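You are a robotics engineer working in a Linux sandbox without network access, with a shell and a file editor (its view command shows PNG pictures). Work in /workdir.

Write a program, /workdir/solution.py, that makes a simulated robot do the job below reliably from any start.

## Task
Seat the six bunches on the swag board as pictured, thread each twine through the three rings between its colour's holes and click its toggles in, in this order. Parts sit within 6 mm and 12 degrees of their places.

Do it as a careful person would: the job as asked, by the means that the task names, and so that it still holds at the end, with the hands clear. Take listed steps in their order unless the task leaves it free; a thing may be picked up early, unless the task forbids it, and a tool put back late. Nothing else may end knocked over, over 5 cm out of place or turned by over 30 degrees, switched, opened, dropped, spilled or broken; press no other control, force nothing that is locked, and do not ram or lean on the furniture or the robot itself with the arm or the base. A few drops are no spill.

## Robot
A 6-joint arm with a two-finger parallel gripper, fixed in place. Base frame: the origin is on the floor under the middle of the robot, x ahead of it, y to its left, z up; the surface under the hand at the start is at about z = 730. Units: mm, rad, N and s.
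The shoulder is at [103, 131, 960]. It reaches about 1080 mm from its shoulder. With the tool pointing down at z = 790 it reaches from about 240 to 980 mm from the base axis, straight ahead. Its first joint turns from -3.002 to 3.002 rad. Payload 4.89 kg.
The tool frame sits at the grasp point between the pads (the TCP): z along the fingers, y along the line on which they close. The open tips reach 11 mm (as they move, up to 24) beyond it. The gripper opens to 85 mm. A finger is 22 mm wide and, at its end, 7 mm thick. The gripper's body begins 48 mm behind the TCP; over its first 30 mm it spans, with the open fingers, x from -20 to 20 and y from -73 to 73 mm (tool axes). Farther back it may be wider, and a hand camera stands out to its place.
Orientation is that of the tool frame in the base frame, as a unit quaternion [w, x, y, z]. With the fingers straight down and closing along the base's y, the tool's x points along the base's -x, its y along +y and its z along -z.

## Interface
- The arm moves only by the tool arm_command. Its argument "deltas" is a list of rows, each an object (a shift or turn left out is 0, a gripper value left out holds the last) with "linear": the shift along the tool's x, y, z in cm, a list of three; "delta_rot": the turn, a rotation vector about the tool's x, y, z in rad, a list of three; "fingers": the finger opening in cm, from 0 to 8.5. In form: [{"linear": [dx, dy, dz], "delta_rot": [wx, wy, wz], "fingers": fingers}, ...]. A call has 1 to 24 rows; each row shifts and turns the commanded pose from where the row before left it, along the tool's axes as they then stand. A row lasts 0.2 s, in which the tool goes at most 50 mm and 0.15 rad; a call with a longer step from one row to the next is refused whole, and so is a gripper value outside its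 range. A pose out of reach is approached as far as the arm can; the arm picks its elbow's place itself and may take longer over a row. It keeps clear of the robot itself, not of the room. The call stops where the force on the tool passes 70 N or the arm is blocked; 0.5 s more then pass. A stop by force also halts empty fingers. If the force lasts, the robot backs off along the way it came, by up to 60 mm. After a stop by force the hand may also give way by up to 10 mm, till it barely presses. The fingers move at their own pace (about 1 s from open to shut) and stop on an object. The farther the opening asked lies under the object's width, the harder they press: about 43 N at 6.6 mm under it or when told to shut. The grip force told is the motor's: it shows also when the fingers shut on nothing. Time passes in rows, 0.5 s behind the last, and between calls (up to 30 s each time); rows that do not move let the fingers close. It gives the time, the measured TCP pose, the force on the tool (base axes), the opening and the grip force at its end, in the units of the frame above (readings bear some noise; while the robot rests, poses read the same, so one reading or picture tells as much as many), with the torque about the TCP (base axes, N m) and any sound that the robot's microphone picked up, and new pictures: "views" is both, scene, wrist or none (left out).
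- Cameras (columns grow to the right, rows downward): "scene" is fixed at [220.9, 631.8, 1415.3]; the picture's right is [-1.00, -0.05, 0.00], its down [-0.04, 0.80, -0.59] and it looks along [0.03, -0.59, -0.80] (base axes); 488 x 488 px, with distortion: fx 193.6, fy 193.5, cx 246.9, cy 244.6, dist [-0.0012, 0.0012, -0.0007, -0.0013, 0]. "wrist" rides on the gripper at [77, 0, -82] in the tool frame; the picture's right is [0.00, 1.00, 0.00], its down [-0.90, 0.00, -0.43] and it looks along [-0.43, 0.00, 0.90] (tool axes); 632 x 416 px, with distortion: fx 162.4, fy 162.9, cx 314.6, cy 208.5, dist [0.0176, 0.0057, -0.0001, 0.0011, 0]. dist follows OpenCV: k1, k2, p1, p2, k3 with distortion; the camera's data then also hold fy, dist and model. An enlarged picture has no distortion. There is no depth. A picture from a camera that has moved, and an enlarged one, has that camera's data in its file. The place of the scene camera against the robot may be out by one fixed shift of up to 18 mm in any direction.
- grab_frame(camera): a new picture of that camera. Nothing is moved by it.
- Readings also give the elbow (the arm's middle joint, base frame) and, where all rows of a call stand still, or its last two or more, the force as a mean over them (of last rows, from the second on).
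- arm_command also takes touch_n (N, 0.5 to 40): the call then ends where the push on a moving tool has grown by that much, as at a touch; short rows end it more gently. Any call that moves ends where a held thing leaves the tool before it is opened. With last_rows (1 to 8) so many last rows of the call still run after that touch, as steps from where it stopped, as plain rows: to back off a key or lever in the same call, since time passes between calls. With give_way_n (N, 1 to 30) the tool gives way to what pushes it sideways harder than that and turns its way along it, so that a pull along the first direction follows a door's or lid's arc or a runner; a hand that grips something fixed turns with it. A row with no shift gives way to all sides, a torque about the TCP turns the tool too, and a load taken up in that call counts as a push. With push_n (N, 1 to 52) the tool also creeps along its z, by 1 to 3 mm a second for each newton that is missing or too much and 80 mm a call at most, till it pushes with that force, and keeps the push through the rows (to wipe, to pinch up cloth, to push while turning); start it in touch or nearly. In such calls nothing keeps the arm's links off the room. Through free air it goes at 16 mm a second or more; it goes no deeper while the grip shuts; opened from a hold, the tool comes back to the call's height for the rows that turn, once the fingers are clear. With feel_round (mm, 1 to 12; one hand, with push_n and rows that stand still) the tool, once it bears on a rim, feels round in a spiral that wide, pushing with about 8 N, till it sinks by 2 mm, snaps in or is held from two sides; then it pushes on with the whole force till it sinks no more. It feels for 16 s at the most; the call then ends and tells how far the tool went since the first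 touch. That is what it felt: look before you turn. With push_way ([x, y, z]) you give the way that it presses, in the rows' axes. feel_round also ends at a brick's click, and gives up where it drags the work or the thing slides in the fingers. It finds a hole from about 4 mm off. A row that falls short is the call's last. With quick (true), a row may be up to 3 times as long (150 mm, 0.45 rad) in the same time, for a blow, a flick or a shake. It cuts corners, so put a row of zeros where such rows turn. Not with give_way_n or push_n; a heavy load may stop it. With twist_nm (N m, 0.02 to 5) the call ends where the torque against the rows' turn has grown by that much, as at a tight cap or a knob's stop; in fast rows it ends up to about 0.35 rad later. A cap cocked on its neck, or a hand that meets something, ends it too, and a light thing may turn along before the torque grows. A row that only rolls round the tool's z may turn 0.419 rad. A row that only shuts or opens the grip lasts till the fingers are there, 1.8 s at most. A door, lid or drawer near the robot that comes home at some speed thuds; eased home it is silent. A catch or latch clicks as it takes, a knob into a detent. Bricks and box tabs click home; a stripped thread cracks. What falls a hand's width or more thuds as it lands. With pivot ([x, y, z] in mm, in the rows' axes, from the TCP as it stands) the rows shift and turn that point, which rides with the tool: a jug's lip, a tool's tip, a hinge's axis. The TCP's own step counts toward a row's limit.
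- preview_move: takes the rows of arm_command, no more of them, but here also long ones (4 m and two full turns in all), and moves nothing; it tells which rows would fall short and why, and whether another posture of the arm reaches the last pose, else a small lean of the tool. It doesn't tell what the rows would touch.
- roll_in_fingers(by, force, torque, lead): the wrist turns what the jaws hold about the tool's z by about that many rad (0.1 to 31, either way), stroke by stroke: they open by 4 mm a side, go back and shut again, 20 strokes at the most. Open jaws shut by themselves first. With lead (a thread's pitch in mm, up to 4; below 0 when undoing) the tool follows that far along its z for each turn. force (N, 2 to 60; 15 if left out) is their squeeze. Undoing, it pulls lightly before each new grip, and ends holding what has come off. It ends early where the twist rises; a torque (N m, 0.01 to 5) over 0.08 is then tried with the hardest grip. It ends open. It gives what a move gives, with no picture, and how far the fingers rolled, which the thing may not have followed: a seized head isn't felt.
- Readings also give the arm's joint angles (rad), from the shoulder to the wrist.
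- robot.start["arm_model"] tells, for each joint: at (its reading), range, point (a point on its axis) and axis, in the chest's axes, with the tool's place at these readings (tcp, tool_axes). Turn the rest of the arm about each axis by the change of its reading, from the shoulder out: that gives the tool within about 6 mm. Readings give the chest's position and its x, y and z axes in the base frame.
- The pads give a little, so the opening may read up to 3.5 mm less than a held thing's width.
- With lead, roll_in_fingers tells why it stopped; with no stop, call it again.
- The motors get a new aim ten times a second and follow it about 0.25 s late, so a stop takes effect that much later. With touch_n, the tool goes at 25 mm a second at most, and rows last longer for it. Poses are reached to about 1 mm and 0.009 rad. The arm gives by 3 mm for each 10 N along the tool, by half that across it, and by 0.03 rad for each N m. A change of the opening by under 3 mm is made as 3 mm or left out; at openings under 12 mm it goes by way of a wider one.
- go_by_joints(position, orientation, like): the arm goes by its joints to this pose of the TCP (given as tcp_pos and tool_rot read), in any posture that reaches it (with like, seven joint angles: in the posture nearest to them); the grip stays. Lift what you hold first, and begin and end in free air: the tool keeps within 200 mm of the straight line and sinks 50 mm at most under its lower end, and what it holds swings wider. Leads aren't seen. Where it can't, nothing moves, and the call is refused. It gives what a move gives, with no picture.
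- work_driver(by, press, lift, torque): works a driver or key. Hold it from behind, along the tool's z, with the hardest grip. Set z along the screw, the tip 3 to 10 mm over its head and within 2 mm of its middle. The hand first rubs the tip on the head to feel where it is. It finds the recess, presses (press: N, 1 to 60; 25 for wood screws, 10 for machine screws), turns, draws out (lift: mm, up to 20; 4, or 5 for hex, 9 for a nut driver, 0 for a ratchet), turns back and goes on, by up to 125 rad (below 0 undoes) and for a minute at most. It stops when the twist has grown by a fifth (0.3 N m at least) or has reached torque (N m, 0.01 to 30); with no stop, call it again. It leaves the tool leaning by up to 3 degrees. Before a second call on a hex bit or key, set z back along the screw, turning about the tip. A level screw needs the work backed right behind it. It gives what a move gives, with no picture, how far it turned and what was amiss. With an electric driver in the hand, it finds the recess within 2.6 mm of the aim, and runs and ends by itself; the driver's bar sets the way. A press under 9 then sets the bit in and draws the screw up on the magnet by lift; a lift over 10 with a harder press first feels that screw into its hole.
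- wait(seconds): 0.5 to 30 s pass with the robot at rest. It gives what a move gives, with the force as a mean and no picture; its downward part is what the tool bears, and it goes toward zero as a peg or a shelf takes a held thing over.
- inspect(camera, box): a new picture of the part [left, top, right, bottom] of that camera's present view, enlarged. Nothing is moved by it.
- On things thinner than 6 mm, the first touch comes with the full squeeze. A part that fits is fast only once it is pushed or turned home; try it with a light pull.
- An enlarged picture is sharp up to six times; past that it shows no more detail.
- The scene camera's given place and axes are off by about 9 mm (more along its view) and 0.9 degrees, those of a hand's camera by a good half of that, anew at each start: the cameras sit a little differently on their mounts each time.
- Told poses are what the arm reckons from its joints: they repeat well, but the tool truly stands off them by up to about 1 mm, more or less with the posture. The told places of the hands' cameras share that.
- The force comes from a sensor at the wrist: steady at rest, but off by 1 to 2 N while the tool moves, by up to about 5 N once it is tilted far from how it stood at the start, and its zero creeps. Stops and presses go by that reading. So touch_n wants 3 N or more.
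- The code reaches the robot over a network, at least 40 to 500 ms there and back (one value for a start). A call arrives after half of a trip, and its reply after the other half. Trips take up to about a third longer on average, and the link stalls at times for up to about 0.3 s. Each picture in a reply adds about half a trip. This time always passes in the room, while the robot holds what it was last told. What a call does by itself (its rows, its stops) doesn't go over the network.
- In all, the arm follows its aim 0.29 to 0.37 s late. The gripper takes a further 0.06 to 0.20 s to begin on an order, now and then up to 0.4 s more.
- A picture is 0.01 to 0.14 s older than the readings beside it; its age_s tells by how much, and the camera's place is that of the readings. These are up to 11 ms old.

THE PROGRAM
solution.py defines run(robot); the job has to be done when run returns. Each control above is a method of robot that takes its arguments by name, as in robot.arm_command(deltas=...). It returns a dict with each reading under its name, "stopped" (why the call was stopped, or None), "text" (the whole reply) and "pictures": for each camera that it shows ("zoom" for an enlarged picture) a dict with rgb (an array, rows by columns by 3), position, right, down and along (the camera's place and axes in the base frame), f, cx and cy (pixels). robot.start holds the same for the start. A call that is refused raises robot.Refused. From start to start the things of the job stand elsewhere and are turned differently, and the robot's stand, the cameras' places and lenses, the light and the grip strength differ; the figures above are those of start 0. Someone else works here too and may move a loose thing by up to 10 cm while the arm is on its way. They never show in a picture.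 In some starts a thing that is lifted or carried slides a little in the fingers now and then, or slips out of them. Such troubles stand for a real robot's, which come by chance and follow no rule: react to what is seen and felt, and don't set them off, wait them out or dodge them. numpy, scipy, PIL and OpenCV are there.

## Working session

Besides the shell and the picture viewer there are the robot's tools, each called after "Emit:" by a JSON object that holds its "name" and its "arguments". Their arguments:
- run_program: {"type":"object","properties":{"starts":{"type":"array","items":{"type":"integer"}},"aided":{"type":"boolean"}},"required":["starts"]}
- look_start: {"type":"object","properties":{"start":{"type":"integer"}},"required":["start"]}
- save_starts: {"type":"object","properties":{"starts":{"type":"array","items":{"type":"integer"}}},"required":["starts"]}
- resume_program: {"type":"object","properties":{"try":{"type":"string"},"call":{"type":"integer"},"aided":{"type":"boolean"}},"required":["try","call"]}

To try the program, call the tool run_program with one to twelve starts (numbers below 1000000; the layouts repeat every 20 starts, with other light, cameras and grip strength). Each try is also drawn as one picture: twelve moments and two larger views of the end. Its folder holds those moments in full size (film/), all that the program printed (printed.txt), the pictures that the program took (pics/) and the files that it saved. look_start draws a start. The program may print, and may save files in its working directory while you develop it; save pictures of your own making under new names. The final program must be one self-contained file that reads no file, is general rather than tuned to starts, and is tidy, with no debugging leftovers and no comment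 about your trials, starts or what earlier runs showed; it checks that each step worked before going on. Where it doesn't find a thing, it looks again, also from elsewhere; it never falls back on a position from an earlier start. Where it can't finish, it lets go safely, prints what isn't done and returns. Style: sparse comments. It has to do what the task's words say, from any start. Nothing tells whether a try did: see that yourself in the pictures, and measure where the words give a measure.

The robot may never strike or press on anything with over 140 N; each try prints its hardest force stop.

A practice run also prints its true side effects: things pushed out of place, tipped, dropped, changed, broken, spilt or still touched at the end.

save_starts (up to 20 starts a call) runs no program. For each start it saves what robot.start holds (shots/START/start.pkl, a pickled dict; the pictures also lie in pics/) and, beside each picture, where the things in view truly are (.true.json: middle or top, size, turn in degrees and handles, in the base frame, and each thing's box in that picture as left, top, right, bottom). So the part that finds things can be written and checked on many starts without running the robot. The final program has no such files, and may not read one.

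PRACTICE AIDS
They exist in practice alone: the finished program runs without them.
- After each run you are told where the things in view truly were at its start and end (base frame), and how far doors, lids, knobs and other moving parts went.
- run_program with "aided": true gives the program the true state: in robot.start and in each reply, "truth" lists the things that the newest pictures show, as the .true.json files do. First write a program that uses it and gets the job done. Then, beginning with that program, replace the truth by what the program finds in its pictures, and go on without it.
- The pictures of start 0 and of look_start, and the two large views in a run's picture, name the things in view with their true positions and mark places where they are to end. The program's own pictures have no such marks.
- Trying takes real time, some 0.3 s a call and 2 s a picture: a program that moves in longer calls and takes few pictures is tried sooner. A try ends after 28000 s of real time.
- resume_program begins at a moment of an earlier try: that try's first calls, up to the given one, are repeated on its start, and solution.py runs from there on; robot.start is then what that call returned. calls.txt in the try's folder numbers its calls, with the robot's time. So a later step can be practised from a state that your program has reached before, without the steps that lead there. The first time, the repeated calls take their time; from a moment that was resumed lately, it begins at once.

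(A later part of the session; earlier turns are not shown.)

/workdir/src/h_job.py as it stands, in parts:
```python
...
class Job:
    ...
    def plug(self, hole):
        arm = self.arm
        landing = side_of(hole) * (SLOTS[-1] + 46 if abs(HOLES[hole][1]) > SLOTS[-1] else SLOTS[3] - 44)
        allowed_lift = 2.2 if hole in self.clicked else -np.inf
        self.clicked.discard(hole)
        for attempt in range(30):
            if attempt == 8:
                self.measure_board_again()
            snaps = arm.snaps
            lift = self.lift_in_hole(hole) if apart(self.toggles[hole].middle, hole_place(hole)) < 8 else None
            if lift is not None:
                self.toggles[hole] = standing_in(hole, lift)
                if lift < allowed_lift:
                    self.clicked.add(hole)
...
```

```bash
cd /workdir; grep -E '^[^#]|STOP' runs/047_start61/log.txt | dev/f | sed -n 41,56p; echo; grep -E '^[^#]|STOP' runs/048_start56/log.txt | dev/f | grep -v -E '>> .* (fetch|tow)' | head -60
```

```text
>> #100 fetch 1 [-228.8 118.5 6.5] r0 p0.0 y-3.8 s0.95 -231.00
>> #100 nudge 1 [-228.8 118.5 6.5] r0 p0.0 y-3.8 s0.95
#103 move [-212.9 113.9 11.1] [150. 0. 0.] err [-0.1 -0. 1.7] F [ 0.3 -0. 2.4] o 0.0 STOP row 10: touch 625.5
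<< #110 mt = [-228.9 118.5 6.5] r0 p0.0 y-3.3 s0.96 | red e [-0.5 -0.6 0.4] 87 90
>> #110 fetch 1 [-228.9 118.5 6.5] r0 p0.0 y-3.3 s0.96 -231.00
>> #110 line_up 1 [-228.9 118.5 6.5] r0 p0.0 y-3.3 s0.96
<< #119 mt = [-228.8 118.7 6.5] r0 p0.0 y-3.2 s0.96 | red e [-0.4 -0.5 0.4] 87 90
>> #119 fetch 1 [-228.8 118.7 6.5] r0 p0.0 y-3.2 s0.96 -231.00
>> #119 line_up 1 [-228.8 118.7 6.5] r0 p0.0 y-3.2 s0.96
<< #128 mt = [-229.1 119.2 6.5] r0 p0.0 y-2.6 s0.96 | red e [-1.5 -0.7 0.4] 87 90
>> #128 fetch 1 [-229.1 119.2 6.5] r0 p0.0 y-2.6 s0.96 -231.00
<< #129 best_grip = [Pose([-201.4 118. 7.3],[-2.6 24. -8. ]), pin, 12.00]
<< #133 take = Hold([-25.5 -0. -10.4],24)
>> #134 lay 1 Hold([-25.5 -0. -10.4],24) -231.00
<< #143 mt = [-232.6 157.1 22.5] r0 p0.0 y-1.9 s1.00 | red e [-0.7 -0.8 0.4] 88 90
>> #144 seat white

>> #0 plug 2
<< #4 mt = [ 72. 116.3 10.6] r-1 p-17.8 y139.7 s0.99 | blue e [-0.9 1.2 1.5] 26 75
<< #5 best_grip = [Pose([ 78.1 111.1 13. ],[139.7 -29.8 0. ]), body, 20.00]
#8 move [ 78.1 111.1 13. ] [140. -30. 0.] err [ 0.4 -0.1 13.5] F [-2.5 -1.3 -1.6] o 20.5 STOP row 6: touch 1184.0
<< #9 take = None
<< #13 mt = [ 71.6 116.4 10.7] r-3 p-13.7 y139.9 s0.98 | blue e [-0.7 2. 1.8] 26 75
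<< #14 best_grip = [Pose([ 78. 111.2 13.5],[138. -37.8 7.8]), body, 20.00]
#17 move [ 78. 111.2 13.5] [138. -38. 8.] err [ 1.6 1.6 14.6] F [-3.7 -0.8 -0.9] o 20.5 STOP row 7: touch 1200.7
<< #18 take = None
<< #22 mt = [ 71.6 116.3 10.3] r-4 p-13.7 y140.1 s0.97 | blue e [-0.7 1.9 1.4] 28 76
>> #22 nudge 2 [ 71.6 116.3 10.3] r-4 p-13.7 y140.1 s0.97
<< #32 mt = [ 69.5 118.9 6.5] r0 p0.0 y141.8 s0.97 | blue e [-1.5 1.6 -0.3] 39 83
>> #32 nudge 2 [ 69.5 118.9 6.5] r0 p0.0 y141.8 s0.97
#35 move [ 66.5 124.4 11.1] [450. 0. 0.] err [0.6 0.2 0.7] F [-1. 0. -0.6] o 0.0 STOP row 10: touch 1245.8
<< #42 mt = [ 68.6 118.2 6.5] r0 p0.0 y138.1 s0.96 | blue e [-0.9 1.2 1.7] 48 90
>> #42 nudge 2 [ 68.6 118.2 6.5] r0 p0.0 y138.1 s0.96
#45 move [ 65.9 115.7 11.1] [450. 0. 0.] err [0.1 0.1 0.8] F [-2. -0.1 0.7] o 0.0 STOP row 10: touch 1276.6
#46 move [ 49.9 115.7 11.1] [450. 0. 0.] err [2.4 0. 1.1] F [-1.8 -0.1 2.5] o 0.0 STOP row 11: touch 1279.5
<< #52 mt = [ 68.7 117.7 6.5] r0 p0.0 y137.6 s0.95 | blue e [-0.8 0.8 1.7] 47 90
>> #52 nudge 2 [ 68.7 117.7 6.5] r0 p0.0 y137.6 s0.95
#55 move [ 66. 123.8 11.1] [450. 0. 0.] err [-0.3 -0.1 0.8] F [-1.6 0.4 -0.3] o 0.0 STOP row 10: touch 1305.5
<< #62 mt = [ 68.6 117.9 6.5] r0 p0.0 y136.1 s0.95 | blue e [-0. 1.8 1.7] 46 90
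>> #62 nudge 2 [ 68.6 117.9 6.5] r0 p0.0 y136.1 s0.95
#65 move [ 70.1 119.7 11.1] [180. 0. 0.] err [0.4 0.1 0.7] F [-1.1 -1. 0.2] o 0.0 STOP row 10: touch 1330.5
<< #72 mt = [ 68.6 117.6 6.5] r0 p0.0 y135.5 s0.93 | blue e [-0. 1.5 1.7] 46 90
>> #72 nudge 2 [ 68.6 117.6 6.5] r0 p0.0 y135.5 s0.93
#75 move [ 66.2 124. 11.1] [450. 0. 0.] err [0.3 0.1 0.7] F [-2.3 -0.7 0.6] o 0.0 STOP row 10: touch 1352.4
<< #95 mt = [ 68. 117.7 6.5] r0 p0.0 y133.9 s0.96 | blue e [-0.6 1.7 1.7] 44 90
>> #95 nudge 2 [ 68. 117.7 6.5] r0 p0.0 y133.9 s0.96
#98 move [ 69.7 128.7 11.1] [180. 0. 0.] err [ 0.4 -0.3 0.7] F [-1.8 -0.5 0.3] o 0.0 STOP row 10: touch 1403.0
<< #105 mt = [ 68. 117.5 6.5] r0 p0.0 y133.3 s0.95 | blue e [-0.5 1.5 1.7] 44 90
>> #105 nudge 2 [ 68. 117.5 6.5] r0 p0.0 y133.3 s0.95
#108 move [ 65.8 115.6 11.1] [450. 0. 0.] err [-0.4 0.6 0.8] F [-1.9 -0.8 -0.2] o 0.0 STOP row 10: touch 1430.1
<< #115 mt = [ 68. 117.2 6.5] r0 p0.0 y132.2 s0.95 | blue e [-0.5 1.2 1.7] 42 90
>> #115 nudge 2 [ 68. 117.2 6.5] r0 p0.0 y132.2 s0.95
#118 move [ 65.9 115.3 11.1] [450. 0. 0.] err [ 0.1 -0.5 0.8] F [-1.4 -0.6 -0.5] o 0.0 STOP row 10: touch 1454.5
<< #125 mt = [ 66.7 117.4 6.5] r0 p0.0 y128.4 s0.95 | blue e [-0.8 0.9 1.7] 39 90
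>> #125 nudge 2 [ 66.7 117.4 6.5] r0 p0.0 y128.4 s0.95
#128 move [ 65.1 124.4 11.1] [450. 0. 0.] err [0.1 0. 0.7] F [-2.8 -0.1 0. ] o 0.0 STOP row 10: touch 1477.2
<< #135 mt = [ 66.3 116.7 6.5] r0 p0.0 y124.6 s0.96 | blue e [-0.2 1.1 1.7] 35 90
>> #135 nudge 2 [ 66.3 116.7 6.5] r0 p0.0 y124.6 s0.96
#138 move [ 69.2 128.6 11.1] [180. 0. 0.] err [ 0.1 -0.1 0.8] F [-1.4 -0.7 0.3] o 0.0 STOP row 10: touch 1505.0
<< #145 mt = [ 66.3 116.6 6.5] r0 p0.0 y125.2 s0.96 | blue e [-0.3 1. 1.7] 35 90
>> #145 nudge 2 [ 66.3 116.6 6.5] r0 p0.0 y125.2 s0.96
#148 move [ 60.3 114.6 11.1] [420. 0. 0.] err [-0.6 -0.2 1. ] F [-2.1 -0.1 -0.1] o 0.0 STOP row 10: touch 1532.7
<< #155 mt = [ 66. 116.6 6.5] r0 p0.0 y124.5 s0.96 | blue e [-0.5 1. 1.7] 35 90
<< #156 best_grip = [Pose([ 65. 118.1 5.5],[124.5 -12. 0. ]), body, 20.00]
<< #160 take = Hold([-1.9 -0. -0.2],-12)
>> #161 lay 2 Hold([-1.9 -0. -0.2],-12) 51.00
<< #173 mt = [ 50.7 156.3 22.5] r0 p0.0 y124.1 s0.97 | blue e [-0.2 1.2 1.7] 34 90
<< #178 take = Hold([-5.7 0. -0.5],52)
>> #179 insert 2 Hold([-5.7 0. -0.5],52)
#182 move [ 23.8 157.8 11.4] [180. -38. -0.] err [-0.2 -0.4 17.7] F [-2.6 -1.6 -2.4] o 14.9 STOP row 12: touch 1584.8
 SOUND ['heard: snap']
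#183 move [ 23.6 157.4 7.1] [-180. -38. -0.] err [ 0.2 -0.1 17.3] F [-1.9 -1.6 -1.5] o 14.9 STOP row 10: touch 1587.4
<< #189 lift_in_hole = 0.34
>> #189 survey
END [('willow', ([-274.7, 72. , 16.8]), 0, 0), ('bud', ([-184.9, 72.7, 16.8]), 0, 0), ('berry', ([-94.4, 75.5, 16.8]), 0, 0), ('fern', ([96.5, 72.6, 1
DONE
```

```bash
cd /workdir; sed -i 's/for attempt in range(30):/for attempt in range(45):/' src/h_job.py; cat dev/seed; dev/mk inj; cp -r src src_bak_049
```

```text
11
```

Emit:
{"name": "run_program", "arguments": {"starts": [53,54,55,56,57,58,59,60,61,62], "aided": true}}

```text
start 53: the program ran to its end; ended at 993 s after 672 calls; force stops 0; side effects: none; picture: runs/049_start53/film.png
truly, at the start (base frame, mm): ringed willow bunch middle [469.0, -437.0, 759.0], turned 45.0 degrees; ringed bud bunch middle [617.0, -288.0, 759.0], turned 45.0 degrees; ringed berry bunch middle [320.0, -585.0, 759.0], turned 45.0 degrees; ringed fern bunch middle [691.0, -214.0, 759.0], turned 45.0 degrees; ringed heather bunch middle [394.0, -511.0, 759.0], turned 45.0 degrees; ringed eucalyptus bunch middle [543.0, -363.0, 759.0], turned 45.0 degrees; red twine middle [180.0, -590.0, 743.0]; blue twine middle [696.0, -74.0, 743.0]; blue toggle middle [810.0, -157.0, 747.0], turned 45.0 degrees; blue toggle middle [779.0, -188.0, 747.0], turned 45.0 degrees; swag board middle [438.0, -332.0, 743.0], turned 45.0 degrees; bud posy middle [856.0, 216.0, 806.0], turned -135.0 degrees
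truly, at the end (base frame, mm): ringed willow bunch middle [190.0, -473.0, 759.0], turned 45.0 degrees; ringed bud bunch middle [254.0, -410.0, 759.0], turned 45.0 degrees; ringed berry bunch middle [317.0, -347.0, 759.0], turned 45.0 degrees; ringed fern bunch middle [453.0, -212.0, 759.0], turned 46.0 degrees; ringed heather bunch middle [515.0, -148.0, 759.0], turned 45.0 degrees; ringed eucalyptus bunch middle [579.0, -85.0, 759.0], turned 45.0 degrees; red twine middle [190.0, -398.0, 756.0]; red toggle middle [306.0, -240.0, 767.0], turned 108.0 degrees; blue twine middle [504.0, -88.0, 756.0]; blue toggle middle [570.0, 24.0, 767.0], turned -134.0 degrees; blue toggle middle [346.0, -200.0, 767.0], turned -164.0 degrees; swag board middle [438.0, -332.0, 743.0], turned 45.0 degrees
Done: six bunches seated, two twines threaded, four toggles in.

start 54: the program ran to its end; ended at 985 s after 711 calls; force stops 0; side effects: none; picture: runs/049_start54/film.png
truly, at the start (base frame, mm): ringed willow bunch middle [469.0, -508.0, 759.0], turned 45.0 degrees; ringed bud bunch middle [617.0, -359.0, 759.0], turned 45.0 degrees; ringed berry bunch middle [320.0, -656.0, 759.0], turned 45.0 degrees; ringed fern bunch middle [691.0, -285.0, 759.0], turned 45.0 degrees; ringed heather bunch middle [394.0, -582.0, 759.0], turned 45.0 degrees; ringed eucalyptus bunch middle [543.0, -433.0, 759.0], turned 45.0 degrees; red twine middle [180.0, -661.0, 743.0]; red toggle middle [263.0, -775.0, 747.0], turned 45.0 degrees; red toggle middle [294.0, -744.0, 747.0], turned 45.0 degrees; blue twine middle [696.0, -145.0, 743.0]; blue toggle middle [810.0, -227.0, 747.0], turned 45.0 degrees; blue toggle middle [779.0, -258.0, 747.0], turned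 45.0 degrees; swag board middle [438.0, -403.0, 743.0], turned 45.0 degrees; swag leaflet middle [735.0, -673.0, 863.0], turned -126.0 degrees
truly, at the end (base frame, mm): ringed willow bunch middle [191.0, -544.0, 759.0], turned 45.0 degrees; ringed bud bunch middle [255.0, -481.0, 759.0], turned 46.0 degrees; ringed berry bunch middle [319.0, -417.0, 759.0], turned 45.0 degrees; ringed fern bunch middle [452.0, -282.0, 759.0], turned 45.0 degrees; ringed heather bunch middle [517.0, -220.0, 759.0], turned 45.0 degrees; ringed eucalyptus bunch middle [580.0, -155.0, 759.0], turned 45.0 degrees; red twine middle [191.0, -469.0, 755.0]; red toggle middle [82.0, -535.0, 767.0], turned 175.0 degrees; red toggle middle [306.0, -310.0, 767.0], turned 170.0 degrees; blue twine middle [507.0, -152.0, 755.0]; blue toggle middle [570.0, -47.0, 767.0], turned -133.0 degrees; blue toggle middle [346.0, -271.0, 767.0], turned 159.0 degrees; swag board middle [438.0, -403.0, 743.0], turned 45.0 degrees
Done: six bunches seated, two twines threaded, four toggles in.

start 55: the program ran to its end; ended at 1120 s after 672 calls; force stops 0; side effects: none; picture: runs/049_start55/film.png
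truly, at the start (base frame, mm): ringed willow bunch middle [610.0, -507.0, 759.0], turned 45.0 degrees; ringed bud bunch middle [759.0, -359.0, 759.0], turned 45.0 degrees; ringed berry bunch middle [462.0, -656.0, 759.0], turned 45.0 degrees; ringed fern bunch middle [833.0, -284.0, 759.0], turned 45.0 degrees; ringed heather bunch middle [536.0, -582.0, 759.0], turned 45.0 degrees; ringed eucalyptus bunch middle [684.0, -433.0, 759.0], turned 45.0 degrees; red twine middle [322.0, -661.0, 743.0]; red toggle middle [404.0, -774.0, 747.0], turned 45.0 degrees; red toggle middle [435.0, -743.0, 747.0], turned 45.0 degrees; blue twine middle [838.0, -145.0, 743.0]; blue toggle middle [951.0, -227.0, 747.0], turned 45.0 degrees; blue toggle middle [920.0, -258.0, 747.0], turned 45.0 degrees; swag board middle [580.0, -403.0, 743.0], turned 45.0 degrees
truly, at the end (base frame, mm): ringed willow bunch middle [333.0, -544.0, 759.0], turned 45.0 degrees; ringed bud bunch middle [397.0, -480.0, 759.0], turned 45.0 degrees; ringed berry bunch middle [460.0, -417.0, 759.0], turned 45.0 degrees; ringed fern bunch middle [594.0, -282.0, 759.0], turned 45.0 degrees; ringed heather bunch middle [657.0, -218.0, 759.0], turned 46.0 degrees; ringed eucalyptus bunch middle [721.0, -155.0, 759.0], turned 45.0 degrees; red twine middle [330.0, -471.0, 754.0]; red toggle middle [448.0, -310.0, 767.0], turned -130.0 degrees; blue twine middle [649.0, -151.0, 755.0]; blue toggle middle [712.0, -46.0, 767.0], turned -120.0 degrees; blue toggle middle [488.0, -271.0, 767.0], turned -119.0 degrees; swag board middle [580.0, -403.0, 743.0], turned 45.0 degrees
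Done: six bunches seated, two twines threaded, four toggles in.

start 56: the program ran to its end; ended at 1219 s after 807 calls; force stops 0; side effects: none; picture: runs/049_start56/film.png
truly, at the start (base frame, mm): ringed willow bunch middle [575.0, -401.0, 759.0], turned 45.0 degrees; ringed bud bunch middle [723.0, -253.0, 759.0], turned 45.0 degrees; ringed berry bunch middle [464.0, -579.0, 759.0], turned -125.0 degrees; ringed fern bunch middle [797.0, -178.0, 759.0], turned 45.0 degrees; ringed heather bunch middle [501.0, -475.0, 759.0], turned 45.0 degrees; ringed eucalyptus bunch middle [649.0, -327.0, 759.0], turned 45.0 degrees; red twine middle [287.0, -555.0, 743.0]; red toggle middle [369.0, -668.0, 747.0], turned 45.0 degrees; red toggle middle [400.0, -637.0, 747.0], turned 45.0 degrees; blue twine middle [802.0, -38.0, 743.0]; blue toggle middle [916.0, -121.0, 747.0], turned 45.0 degrees; blue toggle middle [885.0, -152.0, 747.0], turned 45.0 degrees; swag board middle [545.0, -297.0, 743.0], turned 45.0 degrees
truly, at the end (base frame, mm): ringed willow bunch middle [296.0, -438.0, 759.0], turned 45.0 degrees; ringed bud bunch middle [360.0, -375.0, 759.0], turned 45.0 degrees; ringed berry bunch middle [422.0, -309.0, 759.0], turned 45.0 degrees; ringed fern bunch middle [558.0, -177.0, 759.0], turned 45.0 degrees; ringed heather bunch middle [622.0, -113.0, 759.0], turned 45.0 degrees; ringed eucalyptus bunch middle [685.0, -49.0, 759.0], turned 45.0 degrees; red twine middle [289.0, -363.0, 756.0]; red toggle middle [188.0, -429.0, 767.0], turned 175.0 degrees; red toggle middle [412.0, -204.0, 767.0], turned 110.0 degrees; blue twine middle [610.0, -49.0, 757.0]; blue toggle middle [676.0, 60.0, 767.0], turned -134.0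 degrees; blue toggle middle [452.0, -164.0, 767.0], turned 99.0 degrees; swag board middle [545.0, -297.0, 743.0], turned 45.0 degrees
Done: six bunches seated, two twines threaded, four toggles in.

start 57: the program ran to its end; ended at 1095 s after 773 calls; force stops 0; side effects: none; picture: runs/049_start57/film.png
truly, at the start (base frame, mm): ringed willow bunch middle [539.0, -437.0, 759.0], turned 45.0 degrees; ringed bud bunch middle [688.0, -288.0, 759.0], turned 45.0 degrees; ringed berry bunch middle [391.0, -585.0, 759.0], turned 45.0 degrees; ringed fern bunch middle [762.0, -214.0, 759.0], turned 45.0 degrees; ringed heather bunch middle [465.0, -511.0, 759.0], turned 45.0 degrees; ringed eucalyptus bunch middle [614.0, -362.0, 759.0], turned 45.0 degrees; red twine middle [251.0, -590.0, 743.0]; blue twine middle [767.0, -74.0, 743.0]; blue toggle middle [881.0, -156.0, 747.0], turned 45.0 degrees; blue toggle middle [850.0, -187.0, 747.0], turned 45.0 degrees; swag board middle [509.0, -332.0, 743.0], turned 45.0 degrees
truly, at the end (base frame, mm): ringed willow bunch middle [261.0, -473.0, 759.0], turned 45.0 degrees; ringed bud bunch middle [325.0, -410.0, 759.0], turned 44.0 degrees; ringed berry bunch middle [389.0, -346.0, 759.0], turned 45.0 degrees; ringed fern bunch middle [523.0, -212.0, 759.0], turned 45.0 degrees; ringed heather bunch middle [586.0, -148.0, 759.0], turned 45.0 degrees; ringed eucalyptus bunch middle [650.0, -85.0, 759.0], turned 45.0 degrees; red twine middle [261.0, -399.0, 756.0]; red toggle middle [377.0, -240.0, 767.0], turned 110.0 degrees; blue twine middle [574.0, -88.0, 755.0]; blue toggle middle [641.0, 24.0, 767.0], turned -135.0 degrees; blue toggle middle [417.0, -200.0, 767.0],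 turned -80.0 degrees; swag board middle [509.0, -332.0, 743.0], turned 45.0 degrees; swag leaflet middle [828.0, -571.0, 863.0], turned -145.0 degrees
Done: six bunches seated, two twines threaded, four toggles in.

start 58: the program ran to its end; ended at 1155 s after 767 calls; force stops 0; side effects: none; picture: runs/049_start58/film.png
truly, at the start (base frame, mm): ringed willow bunch middle [539.0, -437.0, 759.0], turned 45.0 degrees; ringed bud bunch middle [688.0, -288.0, 759.0], turned 45.0 degrees; ringed berry bunch middle [391.0, -585.0, 759.0], turned 45.0 degrees; ringed fern bunch middle [823.0, -248.0, 759.0], turned -135.0 degrees; ringed heather bunch middle [465.0, -511.0, 759.0], turned 45.0 degrees; ringed eucalyptus bunch middle [614.0, -363.0, 759.0], turned 45.0 degrees; red twine middle [251.0, -590.0, 743.0]; red toggle middle [333.0, -704.0, 747.0], turned 45.0 degrees; red toggle middle [364.0, -673.0, 747.0], turned 45.0 degrees; blue twine middle [767.0, -74.0, 743.0]; blue toggle middle [881.0, -157.0, 747.0], turned 45.0 degrees; blue toggle middle [850.0, -188.0, 747.0], turned 45.0 degrees; swag board middle [509.0, -332.0, 743.0], turned 45.0 degrees
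truly, at the end (base frame, mm): ringed willow bunch middle [262.0, -473.0, 759.0], turned 45.0 degrees; ringed bud bunch middle [326.0, -411.0, 759.0], turned 45.0 degrees; ringed berry bunch middle [389.0, -346.0, 759.0], turned 45.0 degrees; ringed fern bunch middle [523.0, -211.0, 759.0], turned 45.0 degrees; ringed heather bunch middle [587.0, -148.0, 759.0], turned 46.0 degrees; ringed eucalyptus bunch middle [650.0, -84.0, 759.0], turned 45.0 degrees; red twine middle [261.0, -397.0, 756.0]; red toggle middle [153.0, -464.0, 767.0], turned 174.0 degrees; red toggle middle [377.0, -240.0, 767.0], turned 49.0 degrees; blue twine middle [578.0, -81.0, 754.0]; blue toggle middle [641.0, 24.0, 767.0], turned -134.0 degrees; blue toggle middle [417.0, -200.0, 767.0], turned -140.0 degrees; swag board middle [509.0, -332.0, 743.0], turned 45.0 degrees
Done: six bunches seated, two twines threaded, four toggles in.

start 59: the program ran to its end; ended at 1232 s after 713 calls; force stops 0; side effects: none; picture: runs/049_start59/film.png
truly, at the start (base frame, mm): ringed willow bunch middle [504.0, -401.0, 759.0], turned 45.0 degrees; ringed bud bunch middle [653.0, -253.0, 759.0], turned 45.0 degrees; ringed berry bunch middle [356.0, -550.0, 759.0], turned 45.0 degrees; ringed fern bunch middle [727.0, -178.0, 759.0], turned 45.0 degrees; ringed heather bunch middle [430.0, -476.0, 759.0], turned 45.0 degrees; ringed eucalyptus bunch middle [578.0, -327.0, 759.0], turned 45.0 degrees; red twine middle [216.0, -555.0, 743.0]; red toggle middle [298.0, -668.0, 747.0], turned 45.0 degrees; red toggle middle [329.0, -637.0, 747.0], turned 45.0 degrees; blue twine middle [732.0, -39.0, 743.0]; blue toggle middle [845.0, -121.0, 747.0], turned 45.0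 degrees; blue toggle middle [814.0, -152.0, 747.0], turned 45.0 degrees; swag board middle [474.0, -297.0, 743.0], turned 45.0 degrees
truly, at the end (base frame, mm): ringed willow bunch middle [226.0, -439.0, 759.0], turned 45.0 degrees; ringed bud bunch middle [290.0, -374.0, 759.0], turned 45.0 degrees; ringed berry bunch middle [354.0, -311.0, 759.0], turned 45.0 degrees; ringed fern bunch middle [488.0, -177.0, 759.0], turned 45.0 degrees; ringed heather bunch middle [552.0, -113.0, 759.0], turned 45.0 degrees; ringed eucalyptus bunch middle [615.0, -49.0, 759.0], turned 45.0 degrees; red twine middle [225.0, -363.0, 756.0]; red toggle middle [118.0, -429.0, 767.0], turned 149.0 degrees; red toggle middle [342.0, -204.0, 767.0], turned 110.0 degrees; blue twine middle [540.0, -53.0, 756.0]; blue toggle middle [606.0, 59.0, 767.0], turned -134.0 degrees; blue toggle middle [381.0, -165.0, 767.0], turned -141.0 degrees; swag board middle [474.0, -297.0, 743.0], turned 45.0 degrees; swag leaflet middle [825.0, -484.0, 863.0], turned -117.0 degrees
Done: six bunches seated, two twines threaded, four toggles in.

start 60: the program ran to its end; ended at 1717 s after 866 calls; force stops 0; side effects: none; picture: runs/049_start60/film.png
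truly, at the start (base frame, mm): ringed willow bunch middle [539.0, -366.0, 759.0], turned 45.0 degrees; ringed bud bunch middle [688.0, -218.0, 759.0], turned 45.0 degrees; ringed berry bunch middle [391.0, -515.0, 759.0], turned 45.0 degrees; ringed fern bunch middle [762.0, -143.0, 759.0], turned 45.0 degrees; ringed heather bunch middle [465.0, -440.0, 759.0], turned 45.0 degrees; ringed eucalyptus bunch middle [614.0, -292.0, 759.0], turned 45.0 degrees; red twine middle [251.0, -520.0, 743.0]; blue twine middle [767.0, -3.0, 743.0]; blue toggle middle [881.0, -86.0, 747.0], turned 45.0 degrees; blue toggle middle [850.0, -117.0, 747.0], turned 45.0 degrees; swag board middle [509.0, -262.0, 743.0], turned 45.0 degrees
truly, at the end (base frame, mm): ringed willow bunch middle [262.0, -402.0, 759.0], turned 45.0 degrees; ringed bud bunch middle [325.0, -338.0, 759.0], turned 45.0 degrees; ringed berry bunch middle [389.0, -274.0, 759.0], turned 45.0 degrees; ringed fern bunch middle [523.0, -141.0, 759.0], turned 46.0 degrees; ringed heather bunch middle [587.0, -77.0, 759.0], turned 45.0 degrees; ringed eucalyptus bunch middle [650.0, -13.0, 759.0], turned 46.0 degrees; red twine middle [261.0, -327.0, 756.0]; red toggle middle [153.0, -393.0, 767.0], turned 151.0 degrees; red toggle middle [377.0, -169.0, 767.0], turned -9.0 degrees; blue twine middle [578.0, -13.0, 756.0]; blue toggle middle [641.0, 95.0, 767.0], turned -133.0 degrees; blue toggle middle [417.0, -129.0, 767.0], turned -164.0 degrees; swag board middle [509.0, -262.0, 743.0], turned 45.0 degrees; swag leaflet middle [809.0, -485.0, 863.0], turned -146.0 degrees
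Done: six bunches seated, two twines threaded, four toggles in.

start 61: the program ran to its end; ended at 1238 s after 823 calls; force stops 0; side effects: none; picture: runs/049_start61/film.png
truly, at the start (base frame, mm): ringed willow bunch middle [610.0, -507.0, 759.0], turned 45.0 degrees; ringed bud bunch middle [759.0, -359.0, 759.0], turned 45.0 degrees; ringed berry bunch middle [462.0, -656.0, 759.0], turned 45.0 degrees; ringed fern bunch middle [833.0, -284.0, 759.0], turned 45.0 degrees; ringed heather bunch middle [536.0, -582.0, 759.0], turned 45.0 degrees; ringed eucalyptus bunch middle [684.0, -433.0, 759.0], turned 45.0 degrees; red twine middle [322.0, -661.0, 743.0]; red toggle middle [404.0, -774.0, 747.0], turned 45.0 degrees; red toggle middle [435.0, -743.0, 747.0], turned 45.0 degrees; blue twine middle [838.0, -145.0, 743.0]; blue toggle middle [920.0, -258.0, 747.0], turned 45.0 degrees
truly, at the end (base frame, mm): ringed willow bunch middle [330.0, -542.0, 759.0], turned 44.0 degrees; ringed bud bunch middle [395.0, -480.0, 759.0], turned 45.0 degrees; ringed berry bunch middle [459.0, -417.0, 759.0], turned 45.0 degrees; ringed fern bunch middle [593.0, -282.0, 759.0], turned 45.0 degrees; ringed heather bunch middle [658.0, -220.0, 759.0], turned 44.0 degrees; ringed eucalyptus bunch middle [721.0, -156.0, 759.0], turned 45.0 degrees; red twine middle [333.0, -468.0, 757.0]; red toggle middle [224.0, -535.0, 767.0], turned -104.0 degrees; red toggle middle [448.0, -310.0, 767.0], turned 51.0 degrees; blue twine middle [647.0, -157.0, 756.0]; blue toggle middle [712.0, -47.0, 767.0], turned -135.0 degrees; blue toggle middle [487.0, -271.0, 767.0], turned -105.0 degrees; swag board middle [580.0, -403.0, 743.0], turned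 45.0 degrees; swag leaflet middle [948.0, -595.0, 863.0], turned -129.0 degrees
Done: six bunches seated, two twines threaded, four toggles in.

start 62: the program ran to its end; ended at 1274 s after 820 calls; force stops 0; side effects: none; picture: runs/049_start62/film.png
truly, at the start (base frame, mm): ringed willow bunch middle [433.0, -472.0, 759.0], turned 45.0 degrees; ringed bud bunch middle [582.0, -324.0, 759.0], turned 45.0 degrees; ringed berry bunch middle [285.0, -621.0, 759.0], turned 45.0 degrees; ringed fern bunch middle [656.0, -249.0, 759.0], turned 45.0 degrees; ringed heather bunch middle [359.0, -546.0, 759.0], turned 45.0 degrees; ringed eucalyptus bunch middle [508.0, -398.0, 759.0], turned 45.0 degrees; red twine middle [145.0, -626.0, 743.0]; red toggle middle [227.0, -739.0, 747.0], turned 45.0 degrees; red toggle middle [258.0, -708.0, 747.0], turned 45.0 degrees; blue twine middle [661.0, -110.0, 743.0]; blue toggle middle [775.0, -192.0, 747.0], turned 45.0 degrees; blue toggle middle [743.0, -223.0, 747.0], turned 45.0 degrees; swag board middle [403.0, -368.0, 743.0], turned 45.0 degrees
truly, at the end (base frame, mm): ringed willow bunch middle [156.0, -508.0, 759.0], turned 45.0 degrees; ringed bud bunch middle [219.0, -445.0, 759.0], turned 45.0 degrees; ringed berry bunch middle [282.0, -382.0, 759.0], turned 45.0 degrees; ringed fern bunch middle [417.0, -248.0, 759.0], turned 45.0 degrees; ringed heather bunch middle [481.0, -184.0, 759.0], turned 45.0 degrees; ringed eucalyptus bunch middle [544.0, -120.0, 759.0], turned 45.0 degrees; red twine middle [150.0, -434.0, 755.0]; red toggle middle [47.0, -499.0, 767.0], turned 145.0 degrees; red toggle middle [271.0, -275.0, 767.0], turned 110.0 degrees; blue twine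 middle [471.0, -121.0, 757.0]; blue toggle middle [535.0, -11.0, 767.0], turned 105.0 degrees; blue toggle middle [310.0, -236.0, 767.0], turned -45.0 degrees; swag board middle [403.0, -368.0, 743.0], turned 45.0 degrees; swag leaflet middle [736.0, -586.0, 863.0], turned -144.0 degrees
Done: six bunches seated, two twines threaded, four toggles in.
```

```bash
cd /workdir; dev/sm 049; cat src/a_core.py | sed -n 40,200p
```

```text
049_start53: DONE | seats 7 feed 7 draw 6 fetch 1 tow 2 roll 1 line 1 ins 5 press 0 snap 4 miss 0 drop 4 lost 0 short 0 cannot 9 cpu 59
049_start54: DONE | seats 6 feed 8 draw 7 fetch 3 tow 4 roll 2 line 2 ins 4 press 0 snap 4 miss 1 drop 6 lost 0 short 0 cannot 6 cpu 73
049_start55: DONE | seats 7 feed 6 draw 6 fetch 0 tow 0 roll 0 line 0 ins 4 press 3 snap 4 miss 0 drop 2 lost 0 short 3 cannot 0 cpu 53
049_start56: DONE | seats 8 feed 8 draw 6 fetch 8 tow 3 roll 2 line 2 ins 5 press 0 snap 4 miss 0 drop 7 lost 0 short 1 cannot 4 cpu 87
049_start57: DONE | seats 10 feed 7 draw 6 fetch 7 tow 2 roll 2 line 2 ins 4 press 0 snap 4 miss 0 drop 7 lost 0 short 0 cannot 5 cpu 80
049_start58: DONE | seats 9 feed 8 draw 6 fetch 4 tow 0 roll 2 line 0 ins 5 press 0 snap 4 miss 1 drop 7 lost 0 short 0 cannot 4 cpu 69
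049_start59: DONE | seats 6 feed 8 draw 6 fetch 5 tow 4 roll 2 line 3 ins 4 press 0 snap 4 miss 0 drop 3 lost 0 short 0 cannot 7 cpu 76
049_start60: DONE | seats 8 feed 7 draw 6 fetch 14 tow 1 roll 3 line 5 ins 5 press 0 snap 4 miss 2 drop 6 lost 0 short 0 cannot 6 cpu 114
049_start61: DONE | seats 6 feed 7 draw 10 fetch 5 tow 2 roll 2 line 3 ins 7 press 0 snap 4 miss 0 drop 8 lost 1 short 0 cannot 0 cpu 86
049_start62: DONE | seats 7 feed 8 draw 6 fetch 8 tow 2 roll 2 line 1 ins 5 press 0 snap 4 miss 0 drop 5 lost 1 short 0 cannot 8 cpu 80
def vec(*values):
    return np.array(values, float)


def unit(v):
    return v / np.linalg.norm(v)


def turn(rotvec):
    return cv2.Rodrigues(np.asarray(rotvec, float))[0]


def rotvec_of(matrix):
    return Rotation.from_matrix(matrix).as_rotvec()


def rot_x(angle):
    return turn((angle, 0, 0))


def rot_y(angle):
    return turn((0, angle, 0))


def rot_z(angle):
    return turn((0, 0, angle))


def wrap(angle):
    return (angle + np.pi) % (2 * np.pi) - np.pi


def heading(direction):
    return float(np.arctan2(direction[1], direction[0]))


def level(yaw):
    return vec(np.cos(yaw), np.sin(yaw), 0)


def pointing_down(yaw, tilt=0.0, roll=0.0):
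    """Tool axes with the camera's side toward yaw; a positive tilt swings the tips to that side."""
    return rot_z(yaw) @ np.diag([1.0, -1.0, -1.0]) @ rot_x(roll) @ rot_y(tilt)


class Frame:
    """A level frame within the robot's base frame."""

    def __init__(self, origin=(0, 0, 0), yaw=0.0):
        self.origin, self.yaw, self.axes = np.array(origin, float), yaw, rot_z(yaw)

    def from_base(self, points):
        return (np.asarray(points, float) - self.origin) @ self.axes

    def to_base(self, points):
        return np.asarray(points, float) @ self.axes.T + self.origin


class View:
    """A picture with its camera's pose in a frame, corrected by the camera's mounting error."""

    def __init__(self, picture, frame, mount=np.zeros(6), hand=()):
        self.picture, self.rgb, self.hand = picture, picture["rgb"], hand
        told = np.array([picture["right"], picture["down"], picture["along"]], float).T
        left, _, right = np.linalg.svd(told)
        told = left @ right
        self.eye = frame.from_base(picture["position"] + told @ mount[:3])
        self.axes = frame.axes.T @ told @ turn(mount[3:])
        self.f = picture["f"]
        self.centre = vec(picture["cx"], picture["cy"])
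        self.dist = picture.get("dist")

    def project(self, points):
        local = (np.asarray(points, float) - self.eye) @ self.axes
        flat = local[..., :2] / np.maximum(local[..., 2:], 1e-3)
        if self.dist is not None:
            r2 = np.minimum((flat ** 2).sum(-1, keepdims=True), 9.0)
            flat = flat * (1 + self.dist[0] * r2 + self.dist[1] * r2 ** 2)
        return self.centre + self.f * flat

    def rays(self, pixels):
        flat = (np.asarray(pixels, float) - self.centre) / self.f
        return np.concatenate([flat, np.ones_like(flat[..., :1])], -1) @ self.axes.T

    def on_level(self, pixels, z):
        rays = self.rays(pixels)
        return self.eye + rays * (z - self.eye[2]) / rays[..., 2:]

    def shows(self, pixels, margin=1):
        height, width = self.rgb.shape[:2]
        x, y = pixels[..., 0], pixels[..., 1]
        return (x >= margin) & (y >= margin) & (x < width - 1 - margin) & (y < height - 1 - margin)

    def scale_at(self, point):
        """Pixels to the millimetre."""
        return self.f / max((point - self.eye) @ self.axes[:, 2], 1.0)

    @cached_property
    def logs(self):
        return np.log(cv2.GaussianBlur(self.rgb.astype(np.float32), (0, 0), 0.9) + 6)

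    @cached_property
    def tones(self):
        """Brightness, red over green and blue over green, as logarithms relative to the board's wood."""
        red, green, blue = np.moveaxis(self.logs, -1, 0)
        tones = np.dstack([green, red - green, blue - green])
        pixels = self.project(level_grid((-400, -175), (400, 135), 4, 0))
        seen = self.sample(tones, pixels)[self.shows(pixels) & (self.sample(self.free, pixels) > 0.5)]
        wood = seen[(seen[:, 2] < -0.12) & (seen[:, 1] > 0) & (seen[:, 1] < 0.33)]
        return tones - np.float32(np.median(wood, 0) if len(wood) > 50 else (5.1, 0.15, -0.32))

    @cached_property
    def free(self):
        """1 where the hand does not hide the scene."""
        return 1 - self.covered_by(self.hand)

    def covered_by(self, solids):
        mask = np.zeros(self.rgb.shape[:2], np.uint8)
        for corners in solids:
            cv2.fillConvexPoly(mask, cv2.convexHull(np.int32(np.round(np.clip(self.project(corners), -9999, 9999)))), 1)
        return np.float32(mask)

    @cached_property
    def edges(self):
        """Thin edges as (cos, sin) of twice their normal's angle, weighted by how distinct they are."""
        red, green, blue = np.moveaxis(cv2.GaussianBlur(self.logs, (0, 0), 0.8), -1, 0)
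        layers = np.dstack([0.3 * red + 0.5 * green + 0.2 * blue, 2 * (red - green), 1.5 * (green - blue)])
        dx, dy = cv2.Sobel(layers, -1, 1, 0) / 8, cv2.Sobel(layers, -1, 0, 1) / 8
        xx, yy, xy = (dx * dx).sum(-1), (dy * dy).sum(-1), (dx * dy).sum(-1)
        size, angle = np.sqrt(xx + yy), 0.5 * np.arctan2(2 * xy, xx - yy)
        pixels = np.stack(np.meshgrid(np.arange(size.shape[1]), np.arange(size.shape[0])), -1)
        across = np.stack([np.cos(angle), np.sin(angle)], -1)
        crest = (size >= self.sample(size, pixels + across)) & (size >= self.sample(size, pixels - across))
        weight = crest * size ** 2 / (size ** 2 + (1.5 * np.median(size) + 0.006) ** 2)
        weight *= cv2.erode(self.free, np.ones((5, 5)))
        return np.float32(np.dstack([weight * np.cos(2 * angle), weight * np.sin(2 * angle)]))

    def sample(self, image, pixels):
        flat = np.clip(pixels.reshape(-1, 2), -9, 9999).astype(np.float32)
        padded = np.pad(flat, ((0, -len(flat) % 1024), (0, 0))).reshape(-1, 1024, 2)
        values = cv2.remap(image, padded, None, cv2.INTER_LINEAR, borderMode=cv2.BORDER_REPLICATE)
        return values.reshape(-1, *image.shape[2:])[:len(flat)].reshape(pixels.shape[:-1] + image.shape[2:])


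def floor_under(points):
    """The height of the board's face or, beside it, of the table."""
    return np.where((np.abs(points[..., :2]) < BOARD_HALF).all(-1), 0.0, -BOARD_THICKNESS)


def box_corners(xs, ys, zs):
    return vec(*[(x, y, z) for x in xs for y in ys for z in zs])


def level_grid(low, high, cell, z):
    x, y = np.meshgrid(np.arange(low[0], high[0], cell), np.arange(low[1], high[1], cell))
    return np.stack([x, y, np.full_like(x, z, dtype=float)], -1)
```

```bash
cd /workdir; cat src/b_board.py src/c_bunch.py
```

```text
# ---------------------------------------------------------------- finding the board

def board_guesses(views):
    """Likely frames of the board: a pale wooden oblong with the blue table all round it."""
    cell, reach = 10.0, 1300.0
    z = TABLE_HEIGHT + BOARD_THICKNESS
    grid = level_grid((-reach, -reach), (reach, reach), cell, z)
    inside, around = np.zeros((2,) + grid.shape[:2], np.float32)
    for view in views:
        pixels = view.project(grid)
        red, green, blue = np.moveaxis(view.sample(view.logs, pixels), -1, 0)
        seen = view.shows(pixels) & (np.maximum(red, blue) > np.log(55))
        wood = (red - blue > 0.2) & (red - green < 0.3)
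        table = (blue - red > 0.25) & (blue - green > 0.12)
        inside += seen * (wood - 2.0 * table - 0.2 * ~wood)
        around += seen * (table - 1.0 * wood - 0.3 * ~table)
    window = level_grid((-550, -550), (551, 551), cell, 0)
    guesses = []
    for yaw in np.radians(np.arange(0, 180, 3)):
        beyond = (np.abs((window @ rot_z(yaw))[..., :2]) - BOARD_HALF).max(-1)
        score = (cv2.filter2D(inside, -1, np.float32(beyond < 0), borderType=cv2.BORDER_CONSTANT)
                 + cv2.filter2D(around, -1, np.float32((beyond > 5) & (beyond < 75)), borderType=cv2.BORDER_CONSTANT))
        score[np.linalg.norm(grid[..., :2], axis=-1) > 950] = -np.inf
        best = np.unravel_index(score.argmax(), score.shape)
        facing = yaw if grid[best] @ rot_z(yaw)[:, 1] < 0 else yaw + np.pi
        guesses.append((score[best], Frame(grid[best], wrap(facing))))
    distinct = []
    for _, frame in sorted(guesses, key=lambda guess: -guess[0]):
        if all(np.linalg.norm(frame.origin - other.origin) > 150 or abs(wrap(frame.yaw - other.yaw)) > 0.4
               for other in distinct):
            distinct.append(frame)
    return distinct[:3]


def dye(view, colour):
    """How strongly each pixel leans to a twine's colour; wood lies well under zero."""
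    red, green, blue = np.moveaxis(view.logs, -1, 0)
    if colour == "blue":
        return blue - 0.5 * (red + green) - 0.12
    return red + 0.9 * blue - 1.9 * green - 0.36


def find_discs(view, colour):
    """The coloured discs round the holes, each as (middle, pixels on its rim)."""
    strength = dye(view, colour)
    outlines, _ = cv2.findContours(np.uint8(strength > 0), cv2.RETR_LIST, cv2.CHAIN_APPROX_NONE)
    angles = np.linspace(0, 2 * np.pi, 48, endpoint=False)
    spokes = np.stack([np.cos(angles), np.sin(angles), 0 * angles], -1)
    radii = np.linspace(DISC_RADIUS - 3.5, DISC_RADIUS + 3.0, 40)
    discs = []
    for outline in outlines:
        pixels = outline[:, 0].astype(float)
        if len(pixels) < 16 or not view.shows(pixels).all():
            continue
        rim = view.on_level(pixels, RAIL_TOP)
        middle = (rim.min(0) + rim.max(0)) / 2
        spread = np.linalg.norm(rim - middle, axis=1)
        if abs(spread.mean() - DISC_RADIUS) > 2.5 or spread.std() > 1.3:
            continue
        profile = view.sample(strength, view.project(middle + spokes[:, None] * radii[:, None]))
        inner, outer = profile[:, :5].mean(1, keepdims=True), profile[:, -4:].mean(1, keepdims=True)
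        share = np.clip((profile - outer) / np.maximum(inner - outer, 1e-3), 0, 1).mean(1)
        edge = middle + spokes * (radii[0] + share * (radii[-1] - radii[0]))[:, None]
        discs.append((middle, view.project(edge)))
    return discs


def hole_place(index):
    return vec(HOLES[index][1], HOLE_V, RAIL_TOP)


def frame_from_discs(views, frame):
    """The board's frame from three or more of its four discs, or None."""
    found = {colour: [middle for view in views for middle, _ in find_discs(view, colour)]
             for colour in ("red", "blue")}
    best = (2, 0.0, None)
    for first, second in ((0, 2), (0, 3), (1, 3)):
        for red in found["red"]:
            for blue in found["blue"]:
                span = HOLES[second][1] - HOLES[first][1]
                misfit = abs(np.linalg.norm(blue - red) / span - 1)
                if misfit > 0.07:
                    continue
                along = (blue - red) / span
                middle = red - along * HOLES[first][1]
                count = sum(any(np.linalg.norm(middle + along * u - other) < 14 for other in found[colour])
                            for colour, u in HOLES)
                if (count, -misfit) > best[:2]:
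                    yaw = heading(along)
                    origin = middle - rot_z(yaw) @ vec(0, HOLE_V, RAIL_TOP)
                    best = (count, -misfit, Frame(frame.to_base(origin), frame.yaw + yaw))
    return best[2]


def calibrate(sightings, frame):
    """The board's frame and the camera's mounting error that best explain (picture, hole, rim) sightings."""
    def unpack(x):
        return Frame(frame.origin + x[6:9], frame.yaw + x[9]), x[:6]

    def misfits(x):
        trial, mount = unpack(x)
        rims = [np.linalg.norm(View(picture, trial, mount).on_level(rim, RAIL_TOP) - hole_place(hole), axis=1)
                for picture, hole, rim in sightings]
        return np.concatenate([np.concatenate(rims) - x[10], x[:3] / 20, x[3:6] * 5])

    fit = least_squares(misfits, np.r_[np.zeros(10), DISC_RADIUS], loss="soft_l1", f_scale=0.4,
                        x_scale=[1, 1, 1, 0.01, 0.01, 0.01, 1, 1, 1, 0.01, 1])
    return (*unpack(fit.x), float(np.median(np.abs(fit.fun))))


# ---------------------------------------------------------------- seeing the bunches

# The tones of the leaves, in the pictured order from the red end, and those of other things.
LEAVES = {"teal": (-0.3, -0.62, 0.21), "white": (-0.1, -0.17, 0.2), "red": (-1.3, 0.9, 0.2),
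          "green": (-0.25, -0.42, -0.26), "purple": (-0.7, 0.2, 0.85), "black": (-0.8, -0.29, 0.25)}
BACKGROUNDS = ((-0.1, 0.0, 0.0), (-0.7, 0.0, 0.0), (-0.35, 0.22, -0.1), (-0.45, -0.38, 0.5), (-0.3, -0.7, 0.85))
LEAF_OFFSET = vec(-88.0, 0.0, -6.0)
STEM_OFFSET = vec(-39.0, 0.0, -8.7)
RING_CIRCLE = vec(*[(RING_RADIUS * np.cos(a), 0, RING_RADIUS * np.sin(a)) for a in np.radians(np.arange(0, 360, 8))])


def spin(roll, pitch, yaw):
    """Axes for arrays of angles; x heads toward yaw and rises by pitch."""
    return Rotation.from_euler("xyz", np.stack([roll, -pitch, yaw], -1)).as_matrix()


class Part:
    """A rigid thing: place is (u, v, z, roll, pitch, yaw), and its x axis leads to the ring or the pin."""

    def __init__(self, place, score=0.0):
        self.place, self.score = np.array(place, float), score
        self.middle, self.axes = self.place[:3], spin(*self.place[3:])
        self.roll, self.pitch, self.yaw = self.place[3:]
        self.axis = self.axes[:, 0]

    def at(self, points):
        return self.middle + np.asarray(points, float) @ self.axes.T


def search(score, starts, spread, rounds, count=160):
    """Climb to the best of score(places) by sampling ever more closely round the best places so far."""
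    random = np.random.default_rng(0)
    places = np.atleast_2d(starts)
    for shrink in np.geomspace(1, 0.12, rounds):
        drawn = places[random.integers(len(places), size=count)]
        drawn = drawn + shrink * spread * random.normal(size=drawn.shape) * (random.random(drawn.shape) < 0.6)
        pool = np.vstack([places, places.mean(0), drawn])
        scores = score(pool)
        order = np.argsort(-scores)[:8]
        places = pool[order]
    return places[0], float(scores[order[0]])


def bunch_tubes():
    """Ring, collar and stem as tube sections (middle, direction, radius), about the ring's middle."""
    tubes = [(RING_RADIUS * vec(np.cos(a), 0, np.sin(a)), vec(-np.sin(a), 0, np.cos(a)), RING_TUBE)
             for a in np.radians(np.arange(-165, 166, 10))]
    tubes += [(vec(x, 0, -8.7), vec(1, 0, 0), 8.6) for x in np.linspace(-23.8, -19.4, 5)]
    tubes += [(vec(x, 0, -8.7), vec(1, 0, 0), 5.9) for x in np.linspace(-53, -31, 14)]
    tubes += [(vec(x, 7.4 * np.sin(a), 7.4 * np.cos(a) - 8.7), vec(0, np.cos(a), -np.sin(a)), 0.0)
              for x in (-26.4, -17.2) for a in np.radians((-50, -30, 30, 50))]
    return [np.array(column) for column in zip(*tubes)]


BUNCH_TUBES = bunch_tubes()


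def bunch_outline(view, places):
    """Pixels on the outline of a bunch at each of the places, and the outline's directions."""
    middles, directions, radii = BUNCH_TUBES
    axes = spin(*places[:, 3:].T).transpose(0, 2, 1)
    middles, directions = places[:, None, :3] + middles @ axes, directions @ axes
    aside = np.cross(directions, middles - view.eye)
    aside *= radii[:, None] / np.linalg.norm(aside, axis=-1, keepdims=True)
    runs = view.project(middles + directions) - view.project(middles)
    return view.project(np.hstack([middles + aside, middles - aside])), np.hstack([runs, runs])


def edge_match(views, near, blur):
    """A score for places of a bunch: how well its outline lies on edges, blurred by that many mm."""
    fields = []
    for view in views:
        sigma = max(blur * view.scale_at(near), 0.8)
        fields.append(cv2.GaussianBlur(view.edges, (0, 0), sigma) * sigma * 2.5)

    def score(places):
        total = 0
        for view, field in zip(views, fields):
            pixels, runs = bunch_outline(view, places)
            found = view.sample(field, pixels) * view.shows(pixels)[..., None]
            x, y = runs[..., 0], runs[..., 1]
            agree = (found[..., 0] * (y * y - x * x) - found[..., 1] * 2 * x * y) / (x * x + y * y + 1e-6)
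            total = total + np.clip(agree, -0.3, 1.0).mean(1)
        lowest = places[:, 2] - RING_RADIUS * np.abs(np.cos(places[:, 3])) - RING_TUBE
        return total / len(views) - 0.03 * np.maximum(floor_under(places) - 3 - lowest, 0)
    return score


def fit_bunch(views, guess, reach=4.0, level=False):
    """Refine a bunch's place; level keeps its height and lean as they are."""
    place, loose = guess.place, vec(1, 1, 0, 0, 0, 1) if level else vec(1, 1, 0.7, 2.0, 0.7, 1)
    for blur in [blur for blur in (3.0, 1.4, 0.6) if blur < reach]:
        spread = min(reach, 2.2 * blur) * vec(1, 1, 1, 0.025, 0.025, 0.025) * loose
        place, score = search(edge_match(views, guess.middle, blur), place, spread, 7)
    ring = Part(place).at(RING_CIRCLE)
    tone = np.vstack([view.sample(view.tones, view.project(ring)) for view in views])
    wooden = np.mean(tone[:, 1] - tone[:, 2] > 0.1)
    return Part(place, score * min(0.4 + 1.2 * wooden, 1))


def level_bunch_round(view, leaves):
    """The likeliest place of a bunch that lies level with its leaves at that spot."""
    yaws, back, aside = np.meshgrid(np.radians(np.arange(-180, 180, 3)), np.arange(70, 108, 3.0),
                                    np.arange(-9, 10, 3.0), indexing="ij")
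    zero = 0 * yaws
    places = np.stack([leaves[0] + back * np.cos(yaws) - aside * np.sin(yaws),
                       leaves[1] + back * np.sin(yaws) + aside * np.cos(yaws),
                       zero + RING_HEIGHT, zero, zero, yaws], -1).reshape(len(yaws), -1, 6)
    score = edge_match([view], leaves, 1.4)
    scores = np.array([score(row) for row in places])
    best = scores.max(1)
    peaks = np.nonzero(best == ndimage.maximum_filter1d(best, 7, mode="wrap"))[0]
    fits = [fit_bunch([view], Part(places[i, scores[i].argmax()]), 2.5, level=True)
            for i in peaks[np.argsort(-best[peaks])[:3]]]
    return max(fits, key=lambda part: part.score)


def leaning_bunch_round(views, leaves, others):
    """The likeliest place of a bunch that has fallen anyhow with its leaves at that spot, the others apart."""
    drawn = np.random.default_rng(0).uniform((-1.7, -0.45, -np.pi, 72, -12, 6, 0), (1.7, 0.6, np.pi, 106, 12, 6, 28),
                                             (80000, 7))
    middles = leaves + drawn[:, 6:] * UP + (spin(*drawn[:, :3].T) @ drawn[:, 3:6, None])[..., 0]
    places = np.c_[middles, drawn[:, :3]][(middles[:, 2] > floor_under(middles)) & (middles[:, 2] < 70)]
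    scores = np.concatenate(list(map(edge_match(views, leaves, 3.0), np.array_split(places, 60))))
    fits = []
    for _ in range(12):
        place = places[scores.argmax()]
        scores[(np.linalg.norm(places[:, :3] - place[:3], axis=1) < 9) & (np.abs(places[:, 3] - place[3]) < 0.6)] = -1
        fits.append(fit_bunch(views, Part(place), 6.0))
    return max(fits, key=lambda part: part.score - any(np.linalg.norm(part.middle - other.middle) < 12
                                                       for other in others))


def leaf_kinds(tone):
    """For each tone relative to the board: its index in LEAVES, or a higher one."""
    kinds = vec(*LEAVES.values(), *BACKGROUNDS)
    return (((tone[..., None, :] - kinds) * vec(0.22, 1, 1)) ** 2).sum(-1).argmin(-1)


def find_leaves(views, name, low=(-520, -290), high=(520, 200)):
    """Spots where leaves of that colour lie, best first, each as (share of a disc they fill, spot)."""
    cell = 2.0
    grid = level_grid(low, high, cell, RING_HEIGHT + LEAF_OFFSET[2])
    votes, seen = np.zeros((2,) + grid.shape[:2], np.float32)
    for view in views:
        pixels = view.project(grid)
        shown = view.shows(pixels) * view.sample(view.free, pixels)
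        tone = view.sample(view.tones, pixels)
        light = np.float32(tone[..., 0])
        rough = cv2.GaussianBlur(np.abs(light - cv2.medianBlur(light, 5)), (0, 0), 2)
        votes += shown * (leaf_kinds(tone) == list(LEAVES).index(name)) * np.clip(rough / 0.03 - 0.3, 0, 1)
        seen += shown
    filled = cv2.GaussianBlur(votes / np.maximum(seen, 1), (0, 0), 15 / cell)
    peaks = (filled == ndimage.maximum_filter(filled, 25)) & (filled > 0.16)
    return sorted(zip(filled[peaks], grid[peaks]), key=lambda peak: -peak[0])
```

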